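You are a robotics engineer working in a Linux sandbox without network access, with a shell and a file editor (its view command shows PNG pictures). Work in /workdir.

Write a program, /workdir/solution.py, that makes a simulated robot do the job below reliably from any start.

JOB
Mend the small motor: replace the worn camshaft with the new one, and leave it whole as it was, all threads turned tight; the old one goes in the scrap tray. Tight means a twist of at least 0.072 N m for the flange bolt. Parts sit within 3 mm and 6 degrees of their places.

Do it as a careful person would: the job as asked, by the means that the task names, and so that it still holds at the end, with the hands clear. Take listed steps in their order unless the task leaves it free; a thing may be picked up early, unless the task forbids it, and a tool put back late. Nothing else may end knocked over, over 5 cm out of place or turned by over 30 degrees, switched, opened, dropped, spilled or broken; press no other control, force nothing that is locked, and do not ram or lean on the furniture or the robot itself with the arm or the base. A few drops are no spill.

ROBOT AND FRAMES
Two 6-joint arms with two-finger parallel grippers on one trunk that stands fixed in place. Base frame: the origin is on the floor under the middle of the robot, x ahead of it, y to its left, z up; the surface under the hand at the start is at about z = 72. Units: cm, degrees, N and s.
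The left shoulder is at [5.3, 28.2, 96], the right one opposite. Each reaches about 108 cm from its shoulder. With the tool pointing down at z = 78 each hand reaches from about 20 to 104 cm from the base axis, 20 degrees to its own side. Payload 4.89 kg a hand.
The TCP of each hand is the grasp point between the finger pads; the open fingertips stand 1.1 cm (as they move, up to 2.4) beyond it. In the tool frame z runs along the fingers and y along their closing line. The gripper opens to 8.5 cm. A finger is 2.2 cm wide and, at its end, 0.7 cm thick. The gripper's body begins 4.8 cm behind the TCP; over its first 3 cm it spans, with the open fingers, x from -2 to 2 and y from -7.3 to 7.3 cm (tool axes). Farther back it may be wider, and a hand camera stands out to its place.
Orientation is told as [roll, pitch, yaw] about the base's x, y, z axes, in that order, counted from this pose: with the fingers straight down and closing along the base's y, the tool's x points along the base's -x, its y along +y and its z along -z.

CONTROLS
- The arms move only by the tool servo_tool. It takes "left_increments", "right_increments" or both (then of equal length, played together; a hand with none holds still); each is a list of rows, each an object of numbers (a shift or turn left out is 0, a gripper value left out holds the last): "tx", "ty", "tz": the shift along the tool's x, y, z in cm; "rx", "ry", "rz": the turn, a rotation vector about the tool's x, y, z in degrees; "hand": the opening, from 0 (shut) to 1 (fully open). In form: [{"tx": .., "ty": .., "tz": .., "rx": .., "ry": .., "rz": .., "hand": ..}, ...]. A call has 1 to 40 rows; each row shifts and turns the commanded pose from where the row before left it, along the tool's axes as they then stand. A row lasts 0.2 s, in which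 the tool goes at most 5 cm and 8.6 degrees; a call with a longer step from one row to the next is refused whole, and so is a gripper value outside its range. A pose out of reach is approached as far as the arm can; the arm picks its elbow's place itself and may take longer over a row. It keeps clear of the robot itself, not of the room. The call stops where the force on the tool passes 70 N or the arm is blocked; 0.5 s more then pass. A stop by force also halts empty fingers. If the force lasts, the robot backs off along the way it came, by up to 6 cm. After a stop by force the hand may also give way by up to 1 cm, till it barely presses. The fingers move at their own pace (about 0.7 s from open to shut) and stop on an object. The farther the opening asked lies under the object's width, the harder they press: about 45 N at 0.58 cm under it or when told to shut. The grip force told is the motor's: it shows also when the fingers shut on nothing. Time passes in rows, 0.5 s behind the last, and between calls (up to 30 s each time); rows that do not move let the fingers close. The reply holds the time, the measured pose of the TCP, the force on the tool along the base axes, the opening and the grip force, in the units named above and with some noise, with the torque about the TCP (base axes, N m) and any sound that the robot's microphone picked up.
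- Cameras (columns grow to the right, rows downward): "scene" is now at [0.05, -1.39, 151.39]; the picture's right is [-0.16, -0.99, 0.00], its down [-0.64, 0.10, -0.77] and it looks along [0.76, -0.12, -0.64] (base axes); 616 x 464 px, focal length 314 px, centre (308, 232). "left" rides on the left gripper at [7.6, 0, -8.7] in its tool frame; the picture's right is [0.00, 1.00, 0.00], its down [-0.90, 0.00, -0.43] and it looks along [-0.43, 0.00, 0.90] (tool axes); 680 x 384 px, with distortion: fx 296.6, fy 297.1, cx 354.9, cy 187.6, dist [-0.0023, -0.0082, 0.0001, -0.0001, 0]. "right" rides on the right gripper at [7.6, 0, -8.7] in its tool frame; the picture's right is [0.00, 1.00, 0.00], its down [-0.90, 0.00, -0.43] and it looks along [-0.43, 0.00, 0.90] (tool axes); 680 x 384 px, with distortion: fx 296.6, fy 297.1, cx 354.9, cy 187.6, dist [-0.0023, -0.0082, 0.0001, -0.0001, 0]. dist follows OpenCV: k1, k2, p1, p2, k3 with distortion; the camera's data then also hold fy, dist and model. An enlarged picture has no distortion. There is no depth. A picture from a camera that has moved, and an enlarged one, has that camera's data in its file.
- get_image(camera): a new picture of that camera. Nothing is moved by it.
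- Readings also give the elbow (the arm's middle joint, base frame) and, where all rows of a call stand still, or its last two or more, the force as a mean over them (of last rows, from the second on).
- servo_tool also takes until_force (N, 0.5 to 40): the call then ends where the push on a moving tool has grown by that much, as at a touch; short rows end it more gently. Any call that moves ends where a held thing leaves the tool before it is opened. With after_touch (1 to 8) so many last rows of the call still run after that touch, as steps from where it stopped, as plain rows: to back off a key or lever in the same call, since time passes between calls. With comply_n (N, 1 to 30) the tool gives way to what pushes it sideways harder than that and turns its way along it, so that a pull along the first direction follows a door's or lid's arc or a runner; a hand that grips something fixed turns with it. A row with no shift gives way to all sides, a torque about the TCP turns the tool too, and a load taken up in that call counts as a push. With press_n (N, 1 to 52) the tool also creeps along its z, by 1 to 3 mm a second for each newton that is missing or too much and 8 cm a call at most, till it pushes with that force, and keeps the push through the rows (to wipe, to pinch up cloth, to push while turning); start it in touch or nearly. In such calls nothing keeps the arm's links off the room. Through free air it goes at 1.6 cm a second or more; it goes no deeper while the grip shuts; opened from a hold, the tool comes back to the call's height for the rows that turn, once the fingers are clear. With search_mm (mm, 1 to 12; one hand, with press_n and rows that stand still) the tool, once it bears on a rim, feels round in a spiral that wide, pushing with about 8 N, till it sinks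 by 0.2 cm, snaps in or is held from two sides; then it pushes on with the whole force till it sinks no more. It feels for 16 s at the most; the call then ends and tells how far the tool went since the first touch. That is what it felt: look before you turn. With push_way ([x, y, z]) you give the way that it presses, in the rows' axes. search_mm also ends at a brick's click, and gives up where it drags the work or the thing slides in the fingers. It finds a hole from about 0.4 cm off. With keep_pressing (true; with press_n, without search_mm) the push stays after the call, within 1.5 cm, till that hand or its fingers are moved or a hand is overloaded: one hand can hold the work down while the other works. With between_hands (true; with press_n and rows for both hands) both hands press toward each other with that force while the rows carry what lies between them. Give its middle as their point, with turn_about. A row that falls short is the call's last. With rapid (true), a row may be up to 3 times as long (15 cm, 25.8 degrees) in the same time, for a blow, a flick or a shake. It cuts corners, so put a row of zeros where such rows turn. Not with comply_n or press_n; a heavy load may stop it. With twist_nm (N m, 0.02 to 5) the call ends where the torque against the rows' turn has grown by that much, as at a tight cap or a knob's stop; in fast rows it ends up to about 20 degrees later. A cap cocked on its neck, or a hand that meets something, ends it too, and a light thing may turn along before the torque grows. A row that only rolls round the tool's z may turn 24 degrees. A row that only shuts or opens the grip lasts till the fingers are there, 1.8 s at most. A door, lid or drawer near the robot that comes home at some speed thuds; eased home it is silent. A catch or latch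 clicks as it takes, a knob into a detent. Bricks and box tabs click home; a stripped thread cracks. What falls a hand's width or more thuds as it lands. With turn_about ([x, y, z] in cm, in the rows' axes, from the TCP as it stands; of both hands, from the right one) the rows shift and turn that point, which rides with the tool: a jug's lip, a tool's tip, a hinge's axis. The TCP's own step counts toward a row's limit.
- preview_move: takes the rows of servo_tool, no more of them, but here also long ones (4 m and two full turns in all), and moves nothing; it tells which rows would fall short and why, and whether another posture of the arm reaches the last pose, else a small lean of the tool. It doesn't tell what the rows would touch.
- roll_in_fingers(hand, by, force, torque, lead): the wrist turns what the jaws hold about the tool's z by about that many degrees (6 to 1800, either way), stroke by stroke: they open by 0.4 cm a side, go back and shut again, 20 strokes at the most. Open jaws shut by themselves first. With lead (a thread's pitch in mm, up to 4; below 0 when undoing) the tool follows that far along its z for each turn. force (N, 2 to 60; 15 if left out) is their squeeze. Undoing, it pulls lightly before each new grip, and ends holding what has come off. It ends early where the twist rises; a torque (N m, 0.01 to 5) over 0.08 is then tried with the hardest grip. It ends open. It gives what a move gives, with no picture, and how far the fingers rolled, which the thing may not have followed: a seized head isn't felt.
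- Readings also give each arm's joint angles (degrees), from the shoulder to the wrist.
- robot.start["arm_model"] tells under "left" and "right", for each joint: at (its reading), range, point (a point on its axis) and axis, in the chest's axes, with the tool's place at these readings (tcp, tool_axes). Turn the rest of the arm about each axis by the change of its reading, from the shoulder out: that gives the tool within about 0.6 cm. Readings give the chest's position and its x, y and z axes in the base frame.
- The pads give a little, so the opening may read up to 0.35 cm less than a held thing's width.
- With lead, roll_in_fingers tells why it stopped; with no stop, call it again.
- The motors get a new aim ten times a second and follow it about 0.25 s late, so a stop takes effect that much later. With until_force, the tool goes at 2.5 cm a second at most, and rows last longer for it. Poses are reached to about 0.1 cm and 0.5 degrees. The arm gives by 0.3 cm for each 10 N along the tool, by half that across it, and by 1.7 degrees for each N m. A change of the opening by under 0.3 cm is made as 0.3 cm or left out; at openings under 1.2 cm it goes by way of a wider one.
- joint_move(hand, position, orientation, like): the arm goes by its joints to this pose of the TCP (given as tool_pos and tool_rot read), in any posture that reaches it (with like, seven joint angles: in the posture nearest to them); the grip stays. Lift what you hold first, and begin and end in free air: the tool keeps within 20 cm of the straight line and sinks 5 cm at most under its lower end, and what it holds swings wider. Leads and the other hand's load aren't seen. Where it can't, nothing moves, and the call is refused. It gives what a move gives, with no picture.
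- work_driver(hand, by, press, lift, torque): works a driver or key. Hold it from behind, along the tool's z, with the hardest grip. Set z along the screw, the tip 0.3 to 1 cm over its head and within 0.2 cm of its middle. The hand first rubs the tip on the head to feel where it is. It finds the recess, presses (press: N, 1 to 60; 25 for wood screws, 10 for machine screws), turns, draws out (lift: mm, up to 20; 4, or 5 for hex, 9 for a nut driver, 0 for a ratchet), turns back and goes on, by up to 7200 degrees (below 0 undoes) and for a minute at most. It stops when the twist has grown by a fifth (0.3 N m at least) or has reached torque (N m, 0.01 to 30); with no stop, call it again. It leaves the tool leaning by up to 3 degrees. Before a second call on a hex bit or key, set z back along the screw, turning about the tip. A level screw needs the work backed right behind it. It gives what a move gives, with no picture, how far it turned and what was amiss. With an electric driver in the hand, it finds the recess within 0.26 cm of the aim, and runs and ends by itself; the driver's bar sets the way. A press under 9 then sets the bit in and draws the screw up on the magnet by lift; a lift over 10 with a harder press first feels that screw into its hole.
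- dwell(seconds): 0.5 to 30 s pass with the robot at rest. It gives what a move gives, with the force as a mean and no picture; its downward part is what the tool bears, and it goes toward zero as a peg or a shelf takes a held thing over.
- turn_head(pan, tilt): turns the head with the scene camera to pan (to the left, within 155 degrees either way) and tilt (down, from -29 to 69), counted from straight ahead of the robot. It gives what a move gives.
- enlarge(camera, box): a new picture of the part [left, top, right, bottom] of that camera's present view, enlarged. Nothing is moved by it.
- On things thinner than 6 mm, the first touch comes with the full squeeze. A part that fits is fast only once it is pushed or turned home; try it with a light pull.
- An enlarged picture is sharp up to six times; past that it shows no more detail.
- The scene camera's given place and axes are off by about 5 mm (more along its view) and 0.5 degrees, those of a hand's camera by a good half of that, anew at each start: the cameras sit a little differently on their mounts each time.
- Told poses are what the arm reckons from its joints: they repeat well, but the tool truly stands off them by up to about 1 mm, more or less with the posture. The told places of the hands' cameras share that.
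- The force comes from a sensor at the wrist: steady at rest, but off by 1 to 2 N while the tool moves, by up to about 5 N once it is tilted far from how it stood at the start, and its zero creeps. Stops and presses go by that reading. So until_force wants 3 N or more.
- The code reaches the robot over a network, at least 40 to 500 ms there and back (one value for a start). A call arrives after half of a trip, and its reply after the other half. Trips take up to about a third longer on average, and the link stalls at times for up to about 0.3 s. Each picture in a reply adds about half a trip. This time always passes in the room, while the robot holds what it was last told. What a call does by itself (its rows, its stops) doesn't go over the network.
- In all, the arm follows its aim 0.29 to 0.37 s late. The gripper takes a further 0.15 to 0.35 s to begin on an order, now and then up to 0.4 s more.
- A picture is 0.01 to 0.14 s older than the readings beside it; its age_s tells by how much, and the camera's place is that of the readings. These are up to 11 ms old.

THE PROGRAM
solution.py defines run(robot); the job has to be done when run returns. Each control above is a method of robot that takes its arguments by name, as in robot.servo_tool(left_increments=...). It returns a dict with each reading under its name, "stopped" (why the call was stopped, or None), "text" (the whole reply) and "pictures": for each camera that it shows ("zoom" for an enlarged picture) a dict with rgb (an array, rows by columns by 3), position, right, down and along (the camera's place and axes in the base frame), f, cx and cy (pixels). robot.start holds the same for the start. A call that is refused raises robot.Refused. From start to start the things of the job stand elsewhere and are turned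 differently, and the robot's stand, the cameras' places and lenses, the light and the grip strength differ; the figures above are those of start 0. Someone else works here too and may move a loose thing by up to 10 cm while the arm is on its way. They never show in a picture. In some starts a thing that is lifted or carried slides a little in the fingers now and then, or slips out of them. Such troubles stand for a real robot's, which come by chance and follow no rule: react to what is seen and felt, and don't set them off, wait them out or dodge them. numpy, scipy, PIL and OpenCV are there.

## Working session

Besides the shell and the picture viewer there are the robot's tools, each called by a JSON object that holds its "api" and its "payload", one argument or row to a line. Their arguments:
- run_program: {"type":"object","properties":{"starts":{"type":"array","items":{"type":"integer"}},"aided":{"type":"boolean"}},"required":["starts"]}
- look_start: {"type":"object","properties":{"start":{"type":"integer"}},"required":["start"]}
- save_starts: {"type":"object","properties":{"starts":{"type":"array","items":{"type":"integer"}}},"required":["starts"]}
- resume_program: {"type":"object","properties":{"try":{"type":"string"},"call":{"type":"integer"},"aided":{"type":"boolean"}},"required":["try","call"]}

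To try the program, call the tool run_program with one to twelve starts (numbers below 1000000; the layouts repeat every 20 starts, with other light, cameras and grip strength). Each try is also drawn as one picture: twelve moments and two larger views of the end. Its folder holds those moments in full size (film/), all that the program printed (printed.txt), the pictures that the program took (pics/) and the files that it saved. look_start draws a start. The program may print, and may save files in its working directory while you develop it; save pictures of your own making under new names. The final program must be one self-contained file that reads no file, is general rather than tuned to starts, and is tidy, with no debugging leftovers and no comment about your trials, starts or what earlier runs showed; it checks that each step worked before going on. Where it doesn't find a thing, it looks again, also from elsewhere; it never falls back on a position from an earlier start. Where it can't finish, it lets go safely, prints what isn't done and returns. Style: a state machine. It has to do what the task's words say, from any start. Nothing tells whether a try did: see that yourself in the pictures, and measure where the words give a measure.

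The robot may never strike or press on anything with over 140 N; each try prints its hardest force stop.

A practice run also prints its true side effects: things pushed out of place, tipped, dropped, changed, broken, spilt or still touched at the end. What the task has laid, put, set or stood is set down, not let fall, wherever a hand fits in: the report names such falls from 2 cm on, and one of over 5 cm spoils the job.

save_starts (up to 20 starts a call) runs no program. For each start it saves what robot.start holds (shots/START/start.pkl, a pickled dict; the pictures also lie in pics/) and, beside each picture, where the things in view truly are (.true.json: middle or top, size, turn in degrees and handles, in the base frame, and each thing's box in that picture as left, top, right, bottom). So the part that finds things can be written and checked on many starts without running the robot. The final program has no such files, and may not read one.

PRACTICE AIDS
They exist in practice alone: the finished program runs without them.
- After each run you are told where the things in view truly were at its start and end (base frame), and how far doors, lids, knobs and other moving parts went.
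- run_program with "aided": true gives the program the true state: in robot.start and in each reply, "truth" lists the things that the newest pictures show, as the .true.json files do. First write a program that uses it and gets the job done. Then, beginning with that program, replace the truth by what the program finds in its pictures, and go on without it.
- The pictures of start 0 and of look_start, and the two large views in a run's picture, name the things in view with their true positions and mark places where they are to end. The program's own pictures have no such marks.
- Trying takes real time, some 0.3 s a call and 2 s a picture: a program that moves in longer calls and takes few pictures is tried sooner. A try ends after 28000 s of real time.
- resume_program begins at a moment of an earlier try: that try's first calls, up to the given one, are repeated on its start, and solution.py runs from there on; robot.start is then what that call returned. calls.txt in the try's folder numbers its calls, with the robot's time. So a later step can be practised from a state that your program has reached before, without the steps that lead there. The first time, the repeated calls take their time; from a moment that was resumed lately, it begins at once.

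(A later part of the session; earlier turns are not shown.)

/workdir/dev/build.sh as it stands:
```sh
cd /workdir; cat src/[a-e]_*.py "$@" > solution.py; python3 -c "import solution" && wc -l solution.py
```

```bash
cd /workdir && cat src/e_job.py; cat dev/trace.py
```

```text
# ------------------------------------------------------------------ the job

BENCH_HEIGHT = 72
ATTEMPTS = 5


class State(Enum):
    """The steps in their order; each is done by the method of Repair that bears its name."""
    SURVEY = 'find the motor, the new camshaft and the scrap tray'
    CALIBRATE = 'measure the motor with the hand cameras'
    UNDO_BOLT = 'undo the bolts'
    REMOVE_COVER = 'take off the cover'
    REMOVE_COLLAR = 'take off the thrust collar'
    SCRAP_WORN = 'lay the worn camshaft in the scrap tray'
    FIT_NEW = 'fit the new camshaft'
    FIT_COLLAR = 'put the thrust collar back'
    FIT_COVER = 'put the cover back'
    TIGHTEN_BOLT = 'tighten the bolts'
    WITHDRAW = 'take the hands clear'


class Repair:
    def __init__(self, robot):
        self.rig = Rig(robot)
        self.left, self.right = Hand(self.rig, 'left'), Hand(self.rig, 'right')
        self.motor = np.array([0, 0, BENCH_HEIGHT + BOARD_HEIGHT + MOTOR_HEIGHT, 0])
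        self.tray = None
        self.places = {part: [] for part in (COVER, COLLAR, WORN, NEW)}     # likeliest first
        self.parking = {}
        self.bolts = []     # still to be undone, or to be tightened

    def run(self):
        state, failures = State.SURVEY, Counter()
        troubles = (Trouble, self.rig.robot.Refused)
        while state:
            try:
                state = getattr(self, state.name.lower())()
            except troubles as trouble:
                print(f'Trying to {state.value}: {trouble}.')
                failures[state] += 1
                try:
                    self.free_hands()
                except troubles as further:
                    print(f'Freeing the hands: {further}.')
                if failures[state] >= ATTEMPTS:
                    return self.give_up(state)
        print('The motor is mended.')

    def give_up(self, state):
        try:
            self.withdraw()
        except (Trouble, self.rig.robot.Refused) as trouble:
            print(f'Taking the hands clear: {trouble}.')
        steps = list(State)
        print('Not done: ' + '; '.join(step.value for step in steps[steps.index(state):-1]) + '.')

    # ---- states

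    def survey(self):
        self.withdraw()
        for spot in ((75, 0), (75, 35), (75, -35), (45, 0), (100, 0)):
            guess = np.r_[spot, self.motor[2], 0]
            guess, _ = search([self.rig.gaze(guess, 25)], COVER_MODEL, guess, 22, 0.3, spread(179, 4))
            self.motor, score = search([self.rig.gaze(guess, 12)], COVER_MODEL, guess, 2, 0.15, spread(5, 1))
            if score > 0.44:
                break
        else:
            raise Trouble('the motor is not to be seen')
        view = self.rig.gaze(levelled(self.motor, self.board), 33)
        self.tray, score = search([view], TRAY_MODEL, levelled(self.motor, self.board + TRAY_HEIGHT),
                                  40, 0.6, spread(89, 4))
        if score < 0.7:
            raise Trouble('the scrap tray is not to be seen')
        spare, _ = search([view], YELLOW_GEAR, levelled(self.motor, self.board + NEW.foot), 35, 0.3)
        self.places[NEW] = [spare]
        bench = -MOTOR_HEIGHT - BOARD_HEIGHT
        for part, spots in ((COVER, [(1.7, 22.5, -MOTOR_HEIGHT), (-20, 20, bench)]),
                            (COLLAR, [(-21, -8, bench), (-21, 0, bench)]),
                            (WORN, [(-17, -30, bench), (-25, -30, bench)]),
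                            (NEW, [(-17, -20, bench), (-25, -20, bench)])):
            spots = [np.r_[at(self.motor, spot), self.motor[3]] for spot in spots]
            clearest = min(spots, key=lambda spot: max(clutter(view, spot, 0.7 * part.radius), 0.05))
            self.parking[part] = raised(clearest, part.foot)
        return State.CALIBRATE

    def calibrate(self):
        for hand in (self.right, self.left):
            views, fingers = [], []
            for swing, offset in ((0, (0, 0, 14)), (110, (2, 2, 9.5)), (-110, (2, -3, 9.5))):
                point = self.motor[:3] + offset
                self.travel(hand, hand.pose_at(point, hand.heading(point) + swing), FULL_GAP)
                views.append(hand.look(self.motor, 20))
                fingers.append([(moved(outline, hand.axes, hand.read('tool_pos')), cue)
                                for outline, cue in finger_model(hand.read('finger_gap'))])
            mount, motor, score = calibrate_mount(views, fingers, self.motor)
            if score < 0.5:
                raise Trouble(f'the {hand.side} camera does not show the motor clearly')
            hand.mount, self.motor = mount, motor
        self.bolts = list(BOLT_HEADS)
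        return State.UNDO_BOLT

    def undo_bolt(self):
        head, rise = self.next_bolt()
        spanner = Spanner(self.left, head)
        spanner.run(360 * max(THREAD_LENGTH - rise, 0) / THREAD_PITCH + 180)
        for _ in range(5):
            if spanner.is_free():
                break
            spanner.stroke(300)
        else:
            raise Trouble('a bolt does not come free')
        spanner.let_go()
        self.bolts.pop(0)
        return State.UNDO_BOLT if self.bolts else State.REMOVE_COVER

    def remove_cover(self):
        self.expect(COVER, self.motor, likeliest=False)
        place = self.find(self.left, COVER)
        grip = self.take(self.left, COVER, place, place[3] + 12)
        self.set_down(self.left, grip, self.parking[COVER])
        return State.REMOVE_COLLAR

    def remove_collar(self):
        self.motor = self.measure(self.right, CASE, self.motor)
        self.expect(COLLAR, raised(self.cam_seat, COLLAR_SEAT), likeliest=False)
        self.set_down(self.right, self.take_collar(), self.parking[COLLAR])
        return State.SCRAP_WORN

    def scrap_worn(self):
        hand = self.right
        self.tray, score = search([self.overlook(hand, self.tray)], TRAY_MODEL, self.tray, 12, 0.3, spread(30, 3))
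        if score < 0.7:
            raise Trouble('the scrap tray is not to be seen')
        self.expect(WORN, self.cam_seat, likeliest=False)
        place = self.find(hand, WORN)
        self.take(hand, WORN, place, self.facing_crank(hand, place))

        # The hand leans over, away from the motor, till the camshaft lies on its gear and foot.
        aside = toward(self.tray[3] + 90)
        aside *= np.sign(aside @ (self.tray - self.motor)[:3])
        lying = np.r_[self.tray[:3] + 2.8 * aside + 1.7 * UP, bearing(aside), 55 * np.cross(UP, aside)[:2]]
        hand.move(hand.pose_at(levelled(self.tray - [6, 0, 0, 0], hand.pose[2]), 0), pace=2)
        hand.move(raised(lying, 11), pace=2)
        hand.move(raised(lying, 2.5), pace=2)
        if not hand.move(raised(lying, -1.5), pace=0.2, touch=3):
            raise Trouble('the floor of the tray is not where it should be')
        self.release(hand)
        hand.move(hand.pose - np.r_[4 * hand.axes[:, 2], 0, 0, 0], gap=3.5, pace=1.5)
        hand.move(raised(hand.pose, 8))
        if tray_filling(self.overlook(hand, self.tray), self.tray) < 0.04:
            raise Trouble('the worn camshaft is not in the tray')
        return State.FIT_NEW

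    def fit_new(self):
        hand = self.right
        self.motor = self.measure(hand, CASE, self.motor)
        seat = self.cam_seat
        mark = levelled(self.motor, seat[2])
        self.travel(hand, hand.pose_at(levelled(seat, self.clearance + 2), seat[3]), FULL_GAP)
        mark, score = search([hand.look(mark, 4)], CRANK_DOT, mark, 2, 0.03)
        if score < 0.7:
            raise Trouble('the red dot on the crank gear is not to be seen')
        seat[3] = bearing(mark - seat)
        place = self.find(hand, NEW)
        grip = self.take(hand, NEW, place, hand.heading(place) + wrap(place[3] - hand.heading(place), 180))
        place = self.fit_in(hand, grip, seat, 4.0)
        if abs(wrap(place[3] - seat[3])) > 3:
            raise Trouble('the red dots do not face each other')
        return State.FIT_COLLAR

    def fit_collar(self):
        seat = np.r_[self.places[NEW][0][:3] + COLLAR_SEAT * UP, self.cam_seat[3]]
        grip = self.take_collar()
        if np.linalg.norm(grip[4:]) > 2:
            self.set_down(self.right, grip, self.parking[COLLAR])
            grip = self.take_collar()
        self.fit_in(self.right, grip, seat, 3.8)
        return State.FIT_COVER

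    def fit_cover(self):
        self.motor = self.measure(self.left, CASE, self.motor)
        place = self.find(self.left, COVER)
        grip = self.take(self.left, COVER, place, place[3] + 12)
        place = self.fit_in(self.left, grip, self.motor, 8.0)
        if abs(wrap(place[3] - self.motor[3])) > 1.5:
            raise Trouble('the cover sits askew')
        self.motor, self.bolts = place, list(BOLT_HEADS)
        return State.TIGHTEN_BOLT

    def tighten_bolt(self):
        head, rise = self.next_bolt()
        spanner = Spanner(self.left, head)
        spanner.run(-360 * np.clip(rise - 0.05, 0, THREAD_LENGTH - 0.04) / THREAD_PITCH, twist_nm=0.14)
        for _ in range(5):
            if spanner.stroke(-300, pace=4, twist_nm=0.08) and spanner.is_tight():
                break
        else:
            raise Trouble('a bolt does not get tight')
        spanner.let_go()
        if self.next_bolt()[1] > 0.2:
            raise Trouble('a bolt has jammed short of its seat')
        self.bolts.pop(0)
        return State.TIGHTEN_BOLT if self.bolts else State.WITHDRAW

    def withdraw(self):
        for hand in (self.left, self.right):
            self.send_home(hand)

    # ---- where things are

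    @property
    def board(self):
        return self.motor[2] - MOTOR_HEIGHT

    @property
    def clearance(self):
        """The height at which empty fingers pass over the motor."""
        return self.motor[2] + CRANK_TOP + 1

    @property
    def cam_seat(self):
        point = at(self.motor, CAM_SEAT)
        return np.r_[point, bearing(self.motor[:3] - point)]

    def facing_crank(self, hand, place):
        """A yaw at which the fingers close across the line from a place to the crank."""
        return hand.heading(place) + wrap(bearing(self.motor - place) - hand.heading(place), 180)

    def expect(self, part, place, likeliest=True):
        others = [known for known in self.places[part] if apart(known, place) > 1]
        self.places[part] = [place] + others if likeliest else others + [place]

    def overlook(self, hand, place, swing=0):
        """A wide picture from high over a place."""
        yaw = hand.heading(place) + swing
        point = levelled(place, self.clearance + 7)[:3] - 3 * toward(yaw)
        self.travel(hand, hand.pose_at(point, yaw), FULL_GAP)
        return hand.look(place, 30)

    def inspect(self, hand, part, guess):
        """The place of a part near the guess, from two sides; None if it is not there."""
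        point = raised(guess, part.hover)
        if apart(point, self.motor) < 18:
            point[2] = max(point[2], self.clearance)
        views = []
        for swing in (-50, 50):
            self.travel(hand, hand.pose_at(point, hand.heading(point) + swing), max(part.opening, part.radius / 1.42))
            views.append(hand.look(guess, part.radius))
        place, score = locate(views, part, guess)
        return place if score > part.least else None

    def measure(self, hand, part, guess):
        place = self.inspect(hand, part, guess)
        if place is None:
            raise Trouble(f'the {part.name} is not to be seen where it should be')
        return place

    def guesses(self, hand, part):
        """Where a part may be: where it was or was going, then whatever looks like it round there."""
        yield from list(self.places[part])
        last = levelled(self.places[part][0], self.board - BOARD_HEIGHT / 2 + part.foot)
        avoid = [(self.motor, 8)] + [(self.places[NEW][0], 3)] * (part is not NEW)
        lookouts = [(last, swing) for swing in (0, 110, -110)]
        lookouts += [(last + np.r_[15 * toward(angle), 0], 0) for angle in range(0, 360, 90)]
        model, grain, yaws = part.sketch
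        for centre, swing in lookouts:
            view = self.overlook(hand, centre, swing)
            for _ in range(2):
                guess, score = search([view], model, centre, 14, grain, yaws, avoid=avoid)
                if score > 0.42:
                    yield guess
                    avoid.append((guess, 1.5))

    def find(self, hand, part):
        for guess in self.guesses(hand, part):
            place = self.inspect(hand, part, guess)
            if place is not None:
                self.expect(part, place)
                return place
        raise Trouble(f'the {part.name} is not to be found')

    def next_bolt(self):
        """The head of the bolt whose turn it is, and how far it stands over its seat."""
        seat = np.r_[at(self.motor, self.bolts[0]), 0]
        head = self.measure(self.left, BOLT, seat)
        return head, head[2] - seat[2]

    # ---- moving and handling

    def send_home(self, hand):
        if np.linalg.norm((hand.pose - hand.rest)[:3]) > 2:
            if hand.pose[2] < self.clearance + 2:
                hand.move(hand.pose_at(levelled(hand.pose, self.clearance + 2), hand.pose[3]))
            hand.move(hand.rest)

    def travel(self, hand, pose, gap):
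        """Take an empty hand to a pose, clear of the motor and with the other hand out of the way."""
        self.send_home(self.right if hand is self.left else self.left)
        if apart(hand.pose, pose) > 2 or pose[2] >= self.clearance:
            if hand.pose[2] < self.clearance - 0.3:
                hand.move(hand.pose_at(levelled(hand.pose, self.clearance), hand.pose[3]))
            if pose[2] < self.clearance:
                hand.move(hand.pose_at(levelled(pose, self.clearance), pose[3]), gap)
        hand.move(pose, gap)

    def take(self, hand, part, place, yaw, lean=None):
        """Grip a part from over it and lift it.  Returns the hand's pose less the part's place."""
        pose = hand.pose_at(raised(place, -part.depth), yaw)
        if lean is not None:
            pose[4:] = lean
        back = np.r_[turn([*pose[4:], 0]) @ UP, 0, 0, 0]
        ready = pose + back * (part.depth + part.top + 1)
        hand.move(levelled(ready, hand.pose[2]), gap=part.opening)
        hand.move(ready, pace=2)
        hand.settle(ready)
        model, grain, _ = part.passes[-1]
        if search([hand.look(place, part.radius)], model, place, 0.25, grain)[1] < 0.75 * part.least:
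            raise Trouble(f'the {part.name} is no longer where it was')
        if hand.move(pose + 0.5 * back, pace=0.4, touch=5):
            raise Trouble(f'something is in the way round the {part.name}')
        if hand.move(pose, pace=0.08, touch=3):
            hand.move(levelled(pose, hand.pose[2] + 0.05))
        hand.grip(0)
        if not hand.holds(part):
            raise Trouble(f'the fingers have missed the {part.name}')
        pose = np.r_[pose[:2], hand.pose[2:]]
        hand.load = part
        if hand.move(raised(pose, 2) + back, pace=0.25, touch=15):
            hand.move(pose, pace=0.25, touch=15)
            self.release(hand)
            raise Trouble(f'the {part.name} does not come up')
        hand.move(levelled(pose + back, self.motor[2] + part.carry - part.depth), pace=1.5)
        return pose - np.r_[place, 0, 0]

    def take_collar(self):
        """Take the collar; close beside the motor the hand leans away from the wall to do so."""
        hand = self.right
        place = self.find(hand, COLLAR)
        wall = placed(polygon(WALL_OUTSIDE, 0, 1), self.motor)[:, :3]
        nearest = wall[np.argmin(apart(wall.T, place))]
        if place[2] < self.board + 2 and apart(nearest, place) < 5.5:
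            place[3] = bearing(nearest - place[:3])
            return self.take(hand, COLLAR, place, place[3], 20 * toward(place[3] - 90)[:2])
        place[3] = self.facing_crank(hand, place)
        return self.take(hand, COLLAR, place, place[3])

    def carry(self, hand, grip, place, height):
        """Bring the held part to a height over a place.  Returns the pose that puts it there."""
        pose = np.r_[place, 0, 0] + grip
        self.expect(hand.load, place)
        hand.move(levelled(pose, max(hand.pose[2], pose[2] + height)), pace=2)
        hand.move(raised(pose, height), pace=2)
        return pose

    def release(self, hand):
        part, hand.load = hand.load, None
        hand.grip(part.opening)

    def set_down(self, hand, grip, place):
        part = hand.load
        pose = self.carry(hand, grip, place, 2)
        if not hand.move(raised(pose, -2), pace=0.15, touch=4):
            raise Trouble(f'nothing bears the {part.name}')
        self.release(hand)
        hand.move(raised(hand.pose, part.depth + part.top + 2), pace=1.5)

    def fit_in(self, hand, grip, seat, lead):
        """Lower the held part into its seat, feeling for the way over the last lead cm.

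        Returns the place where it is then seen.
        """
        part = hand.load
        pose = self.carry(hand, grip, seat, lead)
        hand.settle(raised(pose, lead))
        for attempt in range(4):
            hand.move(raised(pose, -0.5), pace=0.2, touch=5)
            if hand.pose[2] < pose[2] + (0.6 if attempt else 0.2):
                break
            hand.play(STILL, press_n=8, search_mm=3)
            hand.play([{'rz': angle} for angle in (1, 1, -1, -1, -1, -1, 1, 1)], press_n=4)
            pose[:2] = hand.pose[:2]
        else:
            raise Trouble(f'the {part.name} does not go into its seat')
        self.release(hand)
        hand.move(levelled(hand.pose, self.clearance), pace=1.5)
        place = self.measure(hand, part, seat)
        self.expect(part, place)
        if apart(place, seat) > 0.2 or abs(place[2] - seat[2]) > 0.25:
            raise Trouble(f'the {part.name} is not home in its seat')
        return place

    def free_hands(self):
        """After a trouble: set down what is still held, note where a lost part fell, and open."""
        self.rig.call('dwell', seconds=1.5)
        for hand in (self.left, self.right):
            part = hand.load
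            if part and hand.holds(part):
                hand.move(levelled(hand.pose, self.motor[2] + part.carry - part.depth), pace=1.5)
                grip = np.r_[0, 0, -part.depth, hand.pose[3] - self.parking[part][3], 0, 0]
                self.set_down(hand, grip, self.parking[part])
            elif part:
                if apart(hand.pose, self.motor) > 8:
                    floor = self.board - BOARD_HEIGHT / 2
                    self.expect(part, np.r_[hand.pose[:2], floor + part.foot, self.motor[3]])
                self.release(hand)
            elif hand.read('grasp_force') > 5:
                hand.grip(min(float(hand.read('finger_gap')) + 1, FULL_GAP))


def run(robot):
    Repair(robot).run()


# ======== dev tracing (not part of the final program)
import builtins, traceback, time
_L=[None,None,None]
def _log(*a):
    builtins.print('[%.0f]'%_L[1].rig.reading['clock'],*a,file=_L[0]); _L[0].flush()
def _f(v,n=2): return '['+' '.join('%g'%x for x in np.round(np.array(v,float).ravel(),n))+']'
def print(*a): builtins.print(*a); _log('PRINT',*a)
def _wrap(obj,name,fn):
    old=obj[name] if isinstance(obj,dict) else getattr(obj,name)
    def new(*a,**k): return fn(old,*a,**k)
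    if isinstance(obj,dict): obj[name]=new
    else: setattr(obj,name,new)
def _truth(part,p):
    key={'bolt':'bolt','cover':'cover','collar':'collar','worn camshaft':'worn','new camshaft':'new cam'}.get(part.name,'zzz')
    ts=[t for t in (_L[2] or []) if key in t['name'] and 'centre' in t]
    if not ts: return ''
    t=min(ts,key=lambda t:apart(t['centre'],p)); off={'bolt':(0,0,2.45),'cover':(-1.0,-.1,.2),'collar':(0,0,.3)}.get(key,(0,0,1.53))
    q=np.r_[t['centre'],t['yaw']]; q[:3]=at(q,off); d=p-q; d[3]={'bolt':wrap(d[3],60),'cover':wrap(d[3]-90),'collar':0}.get(key,wrap(d[3]))
    return 'err'+_f(d)+' tilt %s'%t.get('tilt')
def _locate(old,views,part,guess):
    t=time.process_time(); p,s=old(views,part,guess); _log('LOCATE',part.name,_f(p),'d',_f(p-guess),'score %.2f'%s,_truth(part,p),'%.1fs'%(time.process_time()-t)); return p,s
def _search(old,*a,**k):
    import sys
    r=old(*a,**k); c=sys._getframe(2).f_code.co_name
    if c not in('locate','calibrate_mount'): _log('SEARCH',c,_f(r[0]),'score %.2f'%r[1])
    return r
def _val(n):
    def f(old,*a,**k):
        r=old(*a,**k); _log(n,*[_f(x) for x in (r if isinstance(r,tuple) else [r])]); return r
    return f
def _play(old,h,rows,**k):
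    import sys
    fr=sys._getframe(2); c=fr.f_code.co_name+'<'+fr.f_back.f_code.co_name
    try: return old(h,rows,**k)
    finally:
        r=h.rig.reading; extra=[l for l in r['text'].split('\n') if not l.startswith(('left_','right_','clock','chest','head pan','left joints','right joints'))]
        _log('  ',h.side[0],c,len(rows),_f(h.pose[:3]),_f(h.pose[3:],1),'F',_f(h.read('force')),'T',h.read('wrist_torque')[2],'gap',h.read('finger_gap'),k or '',' | '.join(extra)[:110].replace('the force on the tool changed by as much as was asked','force').split('; the commanded')[0])
def _state(n):
    def f(old,s): _log('==',n); return old(s)
    return f
_wrap(globals(),'locate',_locate); _wrap(globals(),'search',_search); _wrap(Hand,'play',_play)
for _n in ('calibrate_mount','clutter','tray_filling'): _wrap(globals(),_n,_val(_n))
for _s in State: _wrap(Repair,_s.name.lower(),_state(_s.name))
class _Spy:
    def __init__(s,r): s._r=r
    def __getattr__(s,n):
        a=getattr(s._r,n)
        if n not in('get_image','enlarge'): return a
        def f(**k):
            r=a(**k); _L[2]=r.get('truth'); return r
        return f
def _hook(job): pass
def run(robot):
    _L[0]=open('log.txt','w'); _L[1]=Repair(_Spy(robot)); _hook(_L[1])
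    try: _L[1].run()
    except Exception: print(traceback.format_exc()[-700:])
```

```bash
cd /workdir && sh dev/build.sh dev/trace.py
```

```text
1077 solution.py
```

{"api": "run_program", "payload": {
  "starts": [0,1,2,3,15,19],
  "aided": true
}}

```text
start 0: the program ran to its end; ended at 1687 s after 726 calls; force stops 0; side effects: none; picture: runs/010_start0/film.png
truly, at the start (base frame, cm): new camshaft middle [75.5, -17.5, 78.7], turned 10.0 degrees; side cover middle [80.4, 5.0, 87.4], turned -90.0 degrees; flange bolt middle [72.8, 12.6, 86.1], turned -90.0 degrees; flange bolt middle [76.5, -4.1, 86.1], turned -90.0 degrees; flange bolt middle [86.1, 14.1, 86.1], turned -90.0 degrees; scrap tray top [91.5, -23.2, 73.9], turned -90.0 degrees; small motor middle [81.5, 2.4, 82.7], turned -90.0 degrees
truly, at the end (base frame, cm): side cover middle [80.3, 5.0, 87.4], turned -91.0 degrees; flange bolt middle [72.8, 12.7, 86.1], turned -45.0 degrees; flange bolt middle [76.4, -4.1, 86.1], turned 125.0 degrees; flange bolt middle [87.9, 1.7, 86.1], turned -87.0 degrees; flange bolt middle [86.1, 14.0, 86.1], turned -115.0 degrees; worn camshaft middle [91.5, -23.1, 76.5], turned -95.0 degrees; scrap tray top [91.5, -23.2, 73.9], turned -90.0 degrees
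Trying to put the thrust collar back: the collar is not home in its seat.
The motor is mended.

start 1: the program ran to its end; ended at 1389 s after 689 calls; force stops 0; side effects: none; picture: runs/010_start1/film.png
truly, at the start (base frame, cm): new camshaft middle [65.5, -12.5, 78.7], turned 10.0 degrees; side cover middle [70.4, 10.0, 87.4], turned -90.0 degrees; flange bolt middle [62.8, 17.6, 86.1], turned -90.0 degrees; flange bolt middle [66.5, 0.9, 86.1], turned -90.0 degrees; flange bolt middle [78.0, 6.8, 86.1], turned -90.0 degrees; flange bolt middle [76.1, 19.1, 86.1], turned -90.0 degrees; scrap tray top [81.5, -18.2, 73.9], turned -90.0 degrees; small motor middle [71.5, 7.4, 82.7], turned -90.0 degrees; wire brush middle [74.0, -35.0, 74.0], turned -6.0 degrees; scrap tray middle [81.5, -18.2, 75.1], turned -90.0 degrees; engine board middle [76.5, 8.0, 74.4], turned -90.0 degrees; scrubbing brush middle [83.7, -48.0, 76.2], turned 5.0 degrees
truly, at the end (base frame, cm): side cover middle [70.4, 10.0, 87.4], turned -90.0 degrees; flange bolt middle [62.8, 17.6, 86.1], turned 122.0 degrees; flange bolt middle [66.5, 0.9, 86.1], turned -67.0 degrees; flange bolt middle [78.0, 6.8, 86.1], turned 126.0 degrees; flange bolt middle [76.1, 19.0, 86.1], turned 58.0 degrees; worn camshaft middle [81.6, -18.3, 76.5], turned -103.0 degrees; scrap tray top [81.5, -18.2, 73.9], turned -90.0 degrees; wire brush middle [74.0, -35.0, 74.0], turned -6.0 degrees; scrubbing brush middle [83.7, -48.0, 76.2], turned 5.0 degrees; small motor middle [71.5, 7.4, 82.7], turned -90.0 degrees; rubber mallet middle [58.0, -66.0, 74.9], turned -2.0 degrees
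The motor is mended.

start 2: the program ran to its end; ended at 1212 s after 607 calls; force stops 0; side effects: none; picture: runs/010_start2/film.png
truly, at the start (base frame, cm): new camshaft middle [70.5, -17.5, 78.7], turned 10.0 degrees; side cover middle [75.4, 5.0, 87.4], turned -90.0 degrees; flange bolt middle [67.8, 12.6, 86.1], turned -90.0 degrees; flange bolt middle [71.5, -4.1, 86.1], turned -90.0 degrees; flange bolt middle [83.0, 1.8, 86.1], turned -90.0 degrees; flange bolt middle [81.1, 14.1, 86.1], turned -90.0 degrees; scrap tray top [86.5, -23.2, 73.9], turned -90.0 degrees; small motor middle [76.5, 2.4, 82.7], turned -90.0 degrees
truly, at the end (base frame, cm): new camshaft middle [74.3, 1.7, 82.9], turned 88.0 degrees; thrust collar middle [52.8, -3.5, 72.3], turned -116.0 degrees; side cover middle [75.0, 26.3, 76.1], turned -89.0 degrees; flange bolt middle [67.2, 33.7, 75.9], turned -54.0 degrees; flange bolt middle [71.3, 17.1, 75.9], turned 125.0 degrees; worn camshaft middle [88.2, -26.2, 76.5], turned -117.0 degrees; scrap tray top [86.5, -23.2, 73.9], turned -90.0 degrees; wire brush middle [79.0, -40.0, 74.0], turned -6.0 degrees
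Trying to put the thrust collar back: the collar is not to be seen where it should be.
Trying to put the thrust collar back: the collar is not to be found.
Trying to put the thrust collar back: the right hand was stopped: stopped in row 16 (right hand): the arm was blocked (forearm on something outside); the commanded pose is now the measured one.
Trying to put the thrust collar back: the collar is not to be found.
Trying to put the thrust collar back: the collar does not go into its seat.
Not done: put the thrust collar back; put the cover back; tighten the bolts.

start 3: the program ran to its end; ended at 1445 s after 602 calls; force stops 0; side effects: none; picture: runs/010_start3/film.png
truly, at the start (base frame, cm): new camshaft middle [70.5, -17.5, 78.7], turned 10.0 degrees; side cover middle [75.4, 5.0, 87.4], turned -90.0 degrees; flange bolt middle [67.8, 12.6, 86.1], turned -90.0 degrees; flange bolt middle [71.5, -4.1, 86.1], turned -90.0 degrees; flange bolt middle [83.0, 1.8, 86.1], turned -90.0 degrees; flange bolt middle [81.1, 14.1, 86.1], turned -90.0 degrees; scrap tray top [86.5, -23.2, 73.9], turned -90.0 degrees; wire brush middle [79.0, -40.0, 74.0], turned -6.0 degrees; scrap tray middle [86.5, -23.2, 75.1], turned -90.0 degrees; scrubbing brush middle [88.7, -53.0, 76.2], turned 5.0 degrees; small motor middle [76.5, 2.4, 82.7], turned -90.0 degrees
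truly, at the end (base frame, cm): new camshaft middle [74.1, 1.2, 82.9], turned 76.0 degrees; thrust collar middle [74.2, 1.2, 85.0], turned -124.0 degrees; side cover middle [75.4, 27.7, 76.1], turned -90.0 degrees; flange bolt middle [67.8, 35.4, 75.9], turned -120.0 degrees; flange bolt middle [71.5, 18.6, 75.9], turned -159.0 degrees; worn camshaft middle [86.4, -23.4, 76.5], turned -93.0 degrees; scrap tray top [86.5, -23.2, 73.9], turned -90.0 degrees; wire brush middle [79.0, -40.0, 74.0], turned -6.0 degrees
Trying to fit the new camshaft: the new camshaft does not go into its seat.
Trying to put the thrust collar back: the collar is no longer where it was.
Trying to put the thrust collar back: the fingers have missed the collar.
Trying to put the thrust collar back: the collar is not to be seen where it should be.
Trying to put the thrust collar back: the collar is not to be found.
Trying to put the thrust collar back: the fingers have missed the collar.
Not done: put the thrust collar back; put the cover back; tighten the bolts.

start 15: the program ran to its end; ended at 1472 s after 698 calls; force stops 0; side effects: none; picture: runs/010_start15/film.png
truly, at the start (base frame, cm): new camshaft middle [70.5, -22.5, 78.7], turned 10.0 degrees; side cover middle [75.4, 0.0, 87.4], turned -90.0 degrees; flange bolt middle [67.8, 7.6, 86.1], turned -90.0 degrees; flange bolt middle [71.5, -9.1, 86.1], turned -90.0 degrees; flange bolt middle [83.0, -3.2, 86.1], turned -90.0 degrees; flange bolt middle [81.1, 9.1, 86.1], turned -90.0 degrees; scrap tray top [86.5, -28.2, 73.9], turned -90.0 degrees; scrap tray middle [86.5, -28.2, 75.1], turned -90.0 degrees; wire brush middle [79.0, -45.0, 74.0], turned -6.0 degrees; small motor middle [76.5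, -2.6, 82.7], turned -90.0 degrees
truly, at the end (base frame, cm): side cover middle [75.4, 0.0, 87.4], turned -90.0 degrees; flange bolt middle [67.8, 7.6, 86.1], turned -51.0 degrees; flange bolt middle [71.5, -9.1, 86.1], turned -35.0 degrees; flange bolt middle [83.0, -3.2, 86.1], turned -145.0 degrees; flange bolt middle [81.1, 9.0, 86.1], turned -75.0 degrees; worn camshaft middle [86.5, -28.5, 76.5], turned -87.0 degrees; scrap tray top [86.5, -28.2, 73.9], turned -90.0 degrees; wire brush middle [79.0, -45.0, 74.0], turned -6.0 degrees
The motor is mended.

start 19: the program ran to its end; ended at 1059 s after 562 calls; force stops 0; side effects: none; picture: runs/010_start19/film.png
truly, at the start (base frame, cm): new camshaft middle [65.5, -22.5, 78.7], turned 10.0 degrees; side cover middle [70.4, 0.0, 87.4], turned -90.0 degrees; flange bolt middle [62.8, 7.6, 86.1], turned -90.0 degrees; flange bolt middle [66.5, -9.1, 86.1], turned -90.0 degrees; flange bolt middle [78.0, -3.2, 86.1], turned -90.0 degrees; flange bolt middle [76.1, 9.1, 86.1], turned -90.0 degrees; scrap tray top [81.5, -28.2, 73.9], turned -90.0 degrees; small motor middle [71.5, -2.6, 82.7], turned -90.0 degrees; wire brush middle [74.0, -45.0, 74.0], turned -6.0 degrees; scrap tray middle [81.5, -28.2, 75.1], turned -90.0 degrees; engine board middle [76.5, -2.0, 74.4], turned -90.0 degrees; scrubbing brush middle [83.7, -58.0, 76.2], turned 5.0 degrees
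truly, at the end (base frame, cm): new camshaft middle [69.1, -3.8, 82.9], turned 76.0 degrees; thrust collar middle [69.1, -3.8, 85.0], turned -115.0 degrees; side cover middle [72.8, 21.4, 76.1], turned -90.0 degrees; flange bolt middle [65.1, 29.0, 75.9], turned 60.0 degrees; flange bolt middle [68.9, 12.3, 75.9], turned 2.0 degrees; worn camshaft middle [79.2, -29.4, 76.5], turned -137.0 degrees; scrap tray top [81.5, -28.2, 73.9], turned -90.0 degrees; wire brush middle [74.0, -45.0, 74.0], turned -6.0 degrees; scrap tray middle [81.5, -28.2, 75.1], turned -90.0 degrees
Trying to put the thrust collar back: the collar is not to be seen where it should be.
Trying to put the thrust collar back: the collar is not to be found.
Trying to put the thrust collar back: the fingers have missed the collar.
Trying to put the thrust collar back: the right hand was stopped: stopped in row 6 (right hand): the held thing left the tool; the commanded pose is now the measured one.
Trying to put the thrust collar back: the fingers have missed the collar.
Not done: put the thrust collar back; put the cover back; tighten the bolts.
```

```bash
cd /workdir && ls runs | tail -8 && for s in 1; do grep -v '^\[[0-9]*\]    ' runs/010_start$s/log.txt | cut -c1-170; done
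```

```text
009_start7
009_start8
010_start0
010_start1
010_start15
010_start19
010_start2
010_start3
[0] == SURVEY
[0] == WITHDRAW
[5] SEARCH survey [70.5 9.9 87.6 0] score 0.65
[8] SEARCH survey [70.8 9.9 87.6 1] score 0.67
[9] SEARCH survey [81.6 -18.9 76.7 -3] score 0.94
[9] SEARCH survey [65.1 -13.2 79.83 1] score 0.68
[9] clutter [0]
[9] clutter [0]
[9] clutter [0.01]
[9] clutter [0]
[9] clutter [0]
[9] clutter [0]
[9] clutter [0]
[9] clutter [0]
[9] == CALIBRATE
[28] calibrate_mount [0.08 -0.31 -0.44 0.1 0.29 0.08] [70.33 10.97 87.62 0.01] [0.63]
[56] calibrate_mount [-0.09 -0.11 0.32 -0.39 -0.2 0.02] [70.29 10.99 87.63 0.06] [0.64]
[56] == UNDO_BOLT
[70] LOCATE bolt [77.95 6.75 88.61 -31.42] d [-0.02 -0.02 -0.02 -31.42] score 0.77 err[-0.05 -0.05 0.06 -1.42] tilt 0 0.9s
[161] == UNDO_BOLT
[174] LOCATE bolt [62.79 17.62 88.62 -28.5] d [0.06 -0.02 -0.01 -28.5] score 0.75 err[-0.01 0.02 0.07 1.5] tilt 0 0.9s
[267] == UNDO_BOLT
[280] LOCATE bolt [66.53 0.91 88.58 -28.54] d [0.01 0.04 -0.05 -28.54] score 0.76 err[0.03 0.01 0.03 1.46] tilt 0 0.9s
[376] == UNDO_BOLT
[385] LOCATE bolt [76.08 19.04 88.64 -31.72] d [0.03 -0.05 0.01 -31.72] score 0.72 err[-0.02 0.04 0.09 -1.72] tilt 0 0.9s
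[477] == REMOVE_COVER
[489] LOCATE cover [70.28 10.97 87.67 0.01] d [-0 -0.02 0.04 -0.05] score 0.65 err[-0.02 -0.03 0.07 0.01] tilt 0 1.5s
[497] SEARCH take [70.36 10.97 87.67 0.01] score 0.60
[523] == REMOVE_COLLAR
[538] LOCATE open case [70.31 10.96 87.59 -0.08] d [0.02 -0.02 -0.04 -0.14] score 0.80  3.0s
[552] LOCATE collar [69.07 6.13 85.31 75.83] d [-0.02 -0.02 0.01 0] score 0.57 err[-0.03 -0.07 0.01 0] tilt 0 0.4s
[558] SEARCH take [69.1 6.09 85.31 75.64] score 0.60
[581] == SCRAP_WORN
[588] SEARCH scrap_worn [81.3 -18.3 76.7 0] score 0.99
[598] LOCATE worn camshaft [69.08 6.16 84.51 75.54] d [-0.01 0.02 0.1 -0.29] score 0.48 err[-0.02 -0.04 0.08 -0.46] tilt 0 4.1s
[608] SEARCH take [69.08 6.06 84.51 75.54] score 0.42
[646] tray_filling [0.14]
[646] == FIT_NEW
[656] LOCATE open case [70.3 10.97 87.58 -0.06] d [-0.01 0.01 -0.01 0.02] score 0.80  3.0s
[662] SEARCH fit_new [69.97 9.71 84.41 -0.06] score 0.99
[674] LOCATE new camshaft [65.51 -12.52 80.27 9.83] d [0.41 0.68 0.44 8.83] score 0.52 err[0.01 -0.02 0.04 -0.17] tilt 0 3.8s
[683] SEARCH take [65.47 -12.59 80.27 9.83] score 0.36
[719] LOCATE new camshaft [69.07 6.14 84.48 75.51] d [-0.01 -0.01 0.07 -0.53] score 0.50 err[-0.03 0.04 0.05 -0.49] tilt 0 2.8s
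[719] == FIT_COLLAR
[734] LOCATE collar [49.93 1.55 72.54 1] d [-0.01 0.02 -0.06 -0] score 0.89 err[0.03 -0.05 -0.06 0] tilt 0 0.3s
[741] SEARCH take [49.93 1.55 72.54 24.82] score 0.96
[780] LOCATE collar [69.04 6.1 85.24 75.85] d [-0.04 -0.04 -0.13 -0] score 0.54 err[0.04 0 -0.06 0] tilt 0 0.4s
[780] == FIT_COVER
[795] LOCATE open case [70.3 10.99 87.63 -0.06] d [0 0.02 0.05 0] score 0.84  2.3s
[809] LOCATE cover [72.19 32.51 76.34 0.86] d [0.08 0.08 0.04 -0.14] score 0.72 err[0 0.01 0.04 -0.14] tilt 0 1.8s
[818] SEARCH take [72.19 32.51 76.34 0.86] score 0.63
[858] LOCATE cover [70.35 10.97 87.65 0.05] d [0.05 -0.02 0.02 0.1] score 0.64 err[0.05 -0.03 0.05 0.05] tilt 0 1.6s
[858] == TIGHTEN_BOLT
[870] LOCATE bolt [78 6.76 89.37 15.36] d [-0.04 0.01 0.72 15.36] score 0.74 err[-0 -0.04 0.02 1.36] tilt 0 0.8s
[981] LOCATE bolt [77.94 6.75 88.63 6.51] d [-0.09 -0 -0.02 6.51] score 0.76 err[-0.06 -0.05 0.08 0.51] tilt 0 0.9s
[981] == TIGHTEN_BOLT
[992] LOCATE bolt [62.77 17.62 89.34 10.41] d [-0.02 -0 0.69 10.41] score 0.76 err[-0.03 0.02 -0.01 -0.59] tilt 0 0.8s
[1116] LOCATE bolt [62.76 17.62 88.61 2.62] d [-0.03 -0 -0.04 2.62] score 0.75 err[-0.04 0.02 0.06 0.62] tilt 0 0.9s
[1116] == TIGHTEN_BOLT
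[1127] LOCATE bolt [66.55 0.89 89.32 0.56] d [-0.03 0.03 0.67 0.56] score 0.69 err[0.05 -0.01 -0.03 -0.44] tilt 0 0.9s
[1252] LOCATE bolt [66.51 0.89 88.55 -6.83] d [-0.06 0.03 -0.1 -6.83] score 0.74 err[0.01 -0.01 -0 0.17] tilt 0 0.9s
[1252] == TIGHTEN_BOLT
[1262] LOCATE bolt [76.08 19.04 89.31 6.75] d [-0.03 -0.02 0.66 6.75] score 0.73 err[-0.02 0.04 -0.04 -0.25] tilt 0 0.7s
[1384] LOCATE bolt [76.04 19.03 88.64 -2.14] d [-0.07 -0.04 -0.01 -2.14] score 0.69 err[-0.06 0.03 0.09 -0.14] tilt 0 0.9s
[1384] == WITHDRAW
[1389] PRINT The motor is mended.
```

```bash
cd /workdir && for s in 19; do awk '/== FIT_NEW/{p=1} p' runs/010_start$s/log.txt | grep -v 'look<\|move<travel\|send_home' | cut -c1-210 | head -120; done
```

```text
[683] == FIT_NEW
[692] LOCATE open case [70.3 0.92 87.6 -0.08] d [0.02 -0.01 0.03 -0.06] score 0.81  2.9s
[698] SEARCH fit_new [69.97 -0.37 84.43 -0.08] score 1.00
[711] LOCATE new camshaft [65.51 -22.53 80.26 9.98] d [0.41 1.02 0.43 9.98] score 0.53 err[0.01 -0.03 0.03 -0.02] tilt 0 3.7s
[717]    r move<take 9 [65.53 -22.5 87.31] [10.1 -0 0.1] F [0.7 -0.6 -0.1] T 0.01 gap 2.6  
[719]    r move<take 5 [65.52 -22.59 84.52] [10.1 -0 -0.3] F [-0.2 0.1 0.4] T 0.02 gap 2.6  
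[720]    r move<settle 1 [65.49 -22.48 84.63] [10.1 -0 0.2] F [0.6 -0.1 0.6] T 0.01 gap 2.6  
[720]    r move<settle 1 [65.5 -22.59 84.53] [10.1 -0 0.2] F [0.5 -0.2 0.9] T 0.02 gap 2.6  
[722] SEARCH take [65.47 -22.6 80.26 9.98] score 0.36
[724]    r move<take 8 [65.52 -22.48 81.56] [9.7 0.3 -0.1] F [0.5 0.3 0.2] T 0.01 gap 2.6 {'until_force': 5} 
[726]    r move<take 7 [65.53 -22.49 81.08] [10.2 -0.2 -0.2] F [0.5 0 0.1] T 0.02 gap 2.6 {'until_force': 3} 
[728]    r grip<take 1 [65.52 -22.57 81.1] [10.2 -0.3 -0.2] F [0.8 0.1 -0.1] T 0.01 gap 1.4  
[731]    r move<take 13 [65.49 -22.55 84.05] [10.2 -0.2 -0.2] F [0.6 0 -1.2] T 0.0 gap 1.4 {'until_force': 15} 
[734]    r move<take 11 [65.53 -22.5 94.9] [10.2 -0.2 -0.1] F [-0.3 -0.2 -1.5] T 0.0 gap 1.4  
[737]    r move<carry 13 [69.1 -3.89 94.97] [76 -0 -0.2] F [0.7 0.2 -0.9] T 0.01 gap 1.4  
[739]    r move<carry 6 [69.13 -3.94 89.29] [75.9 -0.4 -0.2] F [0.3 -0.3 -0.8] T 0.02 gap 1.4  
[740]    r move<settle 1 [69.04 -3.94 89.23] [76.4 -0.6 -0.2] F [-0.2 -0.1 -1.1] T 0.01 gap 1.4  
[741]    r move<settle 1 [69.03 -3.8 89.3] [76.4 -0 -0.2] F [-0.3 0 -1.3] T 0.01 gap 1.4  
[746]    r move<fit_in 23 [69.14 -3.81 85.3] [75.9 -0 -0.2] F [0.3 0.3 0.5] T 0.03 gap 1.4 {'until_force': 5} stopped in row 23 (right hand): force
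[747]    r grip<release 1 [69.14 -3.82 85.3] [75.9 -0 -0.2] F [0.7 0.4 0.5] T 0.02 gap 2.6  
[750]    r move<fit_in 9 [69.09 -3.84 92.97] [75.9 -0 -0.2] F [-0.1 -0.3 0.4] T 0.0 gap 2.6  
[760] LOCATE new camshaft [69.09 -3.84 84.46 76.41] d [0.01 0.05 0.03 0.51] score 0.46 err[-0.01 -0.04 0.03 0.41] tilt 0 3.7s
[760] == FIT_COLLAR
[776] LOCATE collar [49.91 -8.21 72.53 -0] d [0.11 -0.06 -0.07 -0] score 0.92 err[0.01 -0.01 -0.07 0] tilt 0 0.3s
[780]    r move<take 10 [49.92 -8.24 77.57] [24.1 0.1 0] F [0.4 -0.2 0.1] T 0.01 gap 3.6  
[782]    r move<take 6 [49.9 -8.23 73.59] [24.2 0.1 0.1] F [0.2 -0.8 0.8] T 0.01 gap 3.6  
[782]    r move<settle 1 [49.95 -8.24 73.5] [24.2 -0.5 -0.4] F [0.4 -0.2 0.3] T 0.02 gap 3.6  
[783]    r move<settle 1 [49.92 -8.22 73.5] [24.2 0.1 0.2] F [0.6 0.1 0.3] T 0.03 gap 3.6  
[784] SEARCH take [49.91 -8.18 72.53 24.13] score 0.94
[786]    r move<take 3 [49.85 -8.11 72.42] [24.2 0.1 0.2] F [0.2 -0.2 0] T 0.02 gap 3.6 {'until_force': 5} 
[788]    r move<take 8 [49.91 -8.18 71.89] [24.2 0.1 0.2] F [-0.5 -0.6 0.5] T 0.03 gap 3.6 {'until_force': 3} stopped in row 8 (right hand): force
[789]    r move<take 1 [49.92 -8.27 71.93] [23.8 -0.2 -0.2] F [0.6 -0.3 0.1] T 0.02 gap 3.6  
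[791]    r grip<take 1 [49.89 -8.26 72.01] [23.8 -0.2 -0.2] F [0.2 -1.2 1.8] T 0.02 gap 2.35  
[794]    r move<take 13 [49.85 -8.27 74.89] [23.8 -0.2 -0.2] F [0 -0.8 -0.5] T 0.01 gap 2.35 {'until_force': 15} 
[798]    r move<take 15 [49.96 -8.14 92.82] [23.8 -0.2 -0.2] F [-0.2 -0.1 -0.6] T 0.01 gap 2.35  
[801]    r move<carry 13 [69.06 -3.85 92.89] [75.4 -0.2 -0.6] F [0.2 -0.3 -0.3] T 0.01 gap 2.35  
[803]    r move<carry 6 [69.04 -3.86 88.61] [75.9 -0.2 0] F [-0.2 -0.3 -0.2] T 0.02 gap 2.35  
[804]    r move<settle 1 [69.16 -3.84 88.58] [75.4 -0.2 0.1] F [-0.2 -0.3 -0.1] T 0.02 gap 2.35  
[805]    r move<settle 1 [69.06 -3.85 88.69] [75.4 -0.2 -0.5] F [-0.1 -0.2 -0.1] T 0.0 gap 2.35  
[810]    r move<fit_in 22 [69.08 -3.86 84.68] [75.4 -0.2 -0.5] F [0.3 0.1 1.1] T 0.02 gap 2.35 {'until_force': 5} stopped in row 22 (right hand): force
[811]    r grip<release 1 [69.08 -3.87 84.68] [75.4 -0.2 -0.5] F [0.2 -0.1 0.2] T 0.02 gap 3.65  
[814]    r move<fit_in 9 [69.16 -3.8 92.98] [75.4 -0.2 -0.5] F [-0.5 0 0.1] T 0.01 gap 3.65  
[824] LOCATE collar [69.14 -3.8 87.39 75.83] d [0.05 0.04 2.05 -0] score 0.44 err[0.04 -0 2.09 0] tilt 0 0.4s
[824] PRINT Trying to put the thrust collar back: the collar is not to be seen where it should be.
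[827] == FIT_COLLAR
[837] LOCATE collar [69.12 -3.83 87.38 75.83] d [0.03 0.01 2.03 0] score 0.45 err[0.02 -0.03 2.08 0] tilt 0 0.4s
[850] LOCATE collar [51.8 -7.47 74.66 24.13] d [1.9 0.74 2.13 0] score 0.06  0.4s
[856] SEARCH guesses [76.89 -10.32 73.35 75.83] score 0.34
[856] SEARCH guesses [76.89 -10.32 73.35 75.83] score 0.34
[862] SEARCH guesses [56.37 -2.16 73.35 75.83] score 0.38
[862] SEARCH guesses [56.37 -2.16 73.35 75.83] score 0.38
[870] SEARCH guesses [66.45 -9.48 73.35 75.83] score 0.44
[879] LOCATE collar [65.31 -7.74 75.09 75.83] d [-1.14 1.74 1.74 -0] score 0.08 err[-3.79 -3.94 -10.21 0] tilt 0 0.4s
[879] SEARCH guesses [71.73 -9.96 73.35 75.83] score 0.42
[884] SEARCH guesses [73.65 -9.48 73.35 75.83] score 0.39
[884] SEARCH guesses [73.65 -9.48 73.35 75.83] score 0.39
[887] SEARCH guesses [70.17 13.2 73.35 75.83] score 0.67
[896] LOCATE collar [70.43 11.42 71.33 75.83] d [0.25 -1.78 -2.02 -0] score 0.30 err[1.33 15.22 -13.97 0] tilt 0 0.4s
[896] SEARCH guesses [65.37 16.68 73.35 75.83] score 0.40
[901] SEARCH guesses [63.21 -4.56 73.35 75.83] score 0.25
[901] SEARCH guesses [63.21 -4.56 73.35 75.83] score 0.25
[905] SEARCH guesses [82.89 -26.88 73.35 75.83] score 0.53
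[916] LOCATE collar [81.36 -27.7 75.02 75.83] d [-1.54 -0.82 1.67 -0] score 0.07 err[12.26 -23.9 -10.28 0] tilt 0 0.4s
[916] SEARCH guesses [81.09 -30.36 73.35 75.83] score 0.40
[916] PRINT Trying to put the thrust collar back: the collar is not to be found.
[919] == FIT_COLLAR
[931] LOCATE collar [69.11 -3.84 87.38 75.83] d [0.01 0 2.03 0] score 0.46 err[0.01 -0.04 2.08 0] tilt 0 0.4s
[932]    r move<take 1 [69.04 -3.83 92.98] [75.6 -0.2 -0] F [0.1 0 0.2] T 0.01 gap 3.6  
[934]    r move<take 6 [69.1 -3.84 88.41] [76.1 0.3 0] F [0.2 0.3 0.6] T 0.02 gap 3.6  
[936] SEARCH take [69.07 -3.8 87.38 75.97] score 0.42
[937]    r move<take 4 [69.12 -3.84 87.19] [76.1 -0.2 0] F [0 -0.4 0] T 0.02 gap 3.6 {'until_force': 5} 
[939]    r move<take 7 [69.07 -3.82 86.68] [76.1 0.3 0] F [-0.2 -0.7 0.6] T 0.03 gap 3.6 {'until_force': 3} 
[941]    r grip<take 1 [69.07 -3.81 86.69] [76.1 0.3 0] F [-0.2 -0.5 0.7] T 0.03 gap 1.4  
[941] PRINT Trying to put the thrust collar back: the fingers have missed the collar.
[944]    r grip<free_hands 1 [69.07 -3.81 86.69] [76.1 0.3 0] F [-0.2 -0.6 0.5] T 0.03 gap 2.4  
[944] == FIT_COLLAR
[957] LOCATE collar [69.06 -3.89 87.52 75.97] d [-0.05 -0.05 0.14 0] score 0.44 err[-0.04 -0.09 2.22 0] tilt 0 0.3s
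[970] LOCATE collar [51.73 -7.41 74.62 24.13] d [1.82 0.8 2.09 0] score 0.05 err[-17.37 -3.61 -10.68 0] tilt 0 0.4s
[976] SEARCH guesses [78.59 0.12 73.35 75.97] score 0.41
[976] SEARCH guesses [78.59 0.12 73.35 75.97] score 0.41
[982] SEARCH guesses [63.83 -5.4 73.35 75.97] score 0.37
[982] SEARCH guesses [63.83 -5.4 73.35 75.97] score 0.37
[990] SEARCH guesses [71.75 -9.96 73.35 75.97] score 0.42
[990] SEARCH guesses [71.75 -9.96 73.35 75.97] score 0.42
[995] SEARCH guesses [73.67 -9.36 73.35 75.97] score 0.36
[995] SEARCH guesses [73.67 -9.36 73.35 75.97] score 0.36
[999] SEARCH guesses [70.19 13.2 73.35 75.97] score 0.72
[1008] LOCATE collar [70.42 11.41 71.37 75.97] d [0.24 -1.8 -1.98 -0] score 0.29 err[1.32 15.21 -13.93 0] tilt 0 0.4s
[1008] SEARCH guesses [74.27 24.6 73.35 75.97] score 0.39
[1012] SEARCH guesses [65.87 -6.12 73.35 75.97] score 0.29
[1012] SEARCH guesses [65.87 -6.12 73.35 75.97] score 0.29
[1016] SEARCH guesses [79.67 -28.44 73.35 75.97] score 0.44
[1025] PRINT Trying to put the thrust collar back: the right hand was stopped: stopped in row 6 (right hand): the held thing left the tool; the commanded pose is now the measured one.
[1027] == FIT_COLLAR
[1039] LOCATE collar [69.05 -3.81 87.56 75.97] d [-0.06 0.02 0.18 0] score 0.47 err[-0.05 -0.01 2.26 0] tilt 0 0.4s
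[1040]    r move<take 1 [69.11 -3.8 92.98] [75.2 -0.2 -0] F [-0.2 0.2 -0.4] T 0.01 gap 3.52  
[1042]    r move<take 6 [69.03 -3.8 88.5] [75.2 -0.2 -0] F [-0.3 -0.2 0.4] T 0.02 gap 3.52  
[1043]    r move<settle 1 [69.02 -3.92 88.62] [75.2 0.3 -0.1] F [-0.2 -0.1 -0.1] T 0.01 gap 3.52  
[1044]    r move<settle 1 [69.02 -3.82 88.5] [75.2 -0.2 -0] F [0 -0.2 0.3] T 0.01 gap 3.52  
[1045] SEARCH take [69.05 -3.85 87.56 75.24] score 0.40
[1046]    r move<take 3 [69.13 -3.79 87.38] [75.6 0.2 0] F [0 -0.3 0.2] T 0.01 gap 3.52 {'until_force': 5} 
[1048]    r move<take 7 [69.06 -3.8 86.91] [75.1 0.2 0] F [0.6 -0.6 0.1] T 0.02 gap 3.52 {'until_force': 3} 
[1050]    r grip<take 1 [69.06 -3.8 86.91] [75.1 0.2 0] F [0.7 -0.2 0.2] T 0.02 gap 1.4  
[1050] PRINT Trying to put the thrust collar back: the fingers have missed the collar.
[1053]    r grip<free_hands 1 [69.06 -3.8 86.91] [75.1 0.2 0] F [0.5 -0.5 0.1] T 0.02 gap 2.4  
[1053] == WITHDRAW
[1059] PRINT Not done: put the thrust collar back; put the cover back; tighten the bolts.
```

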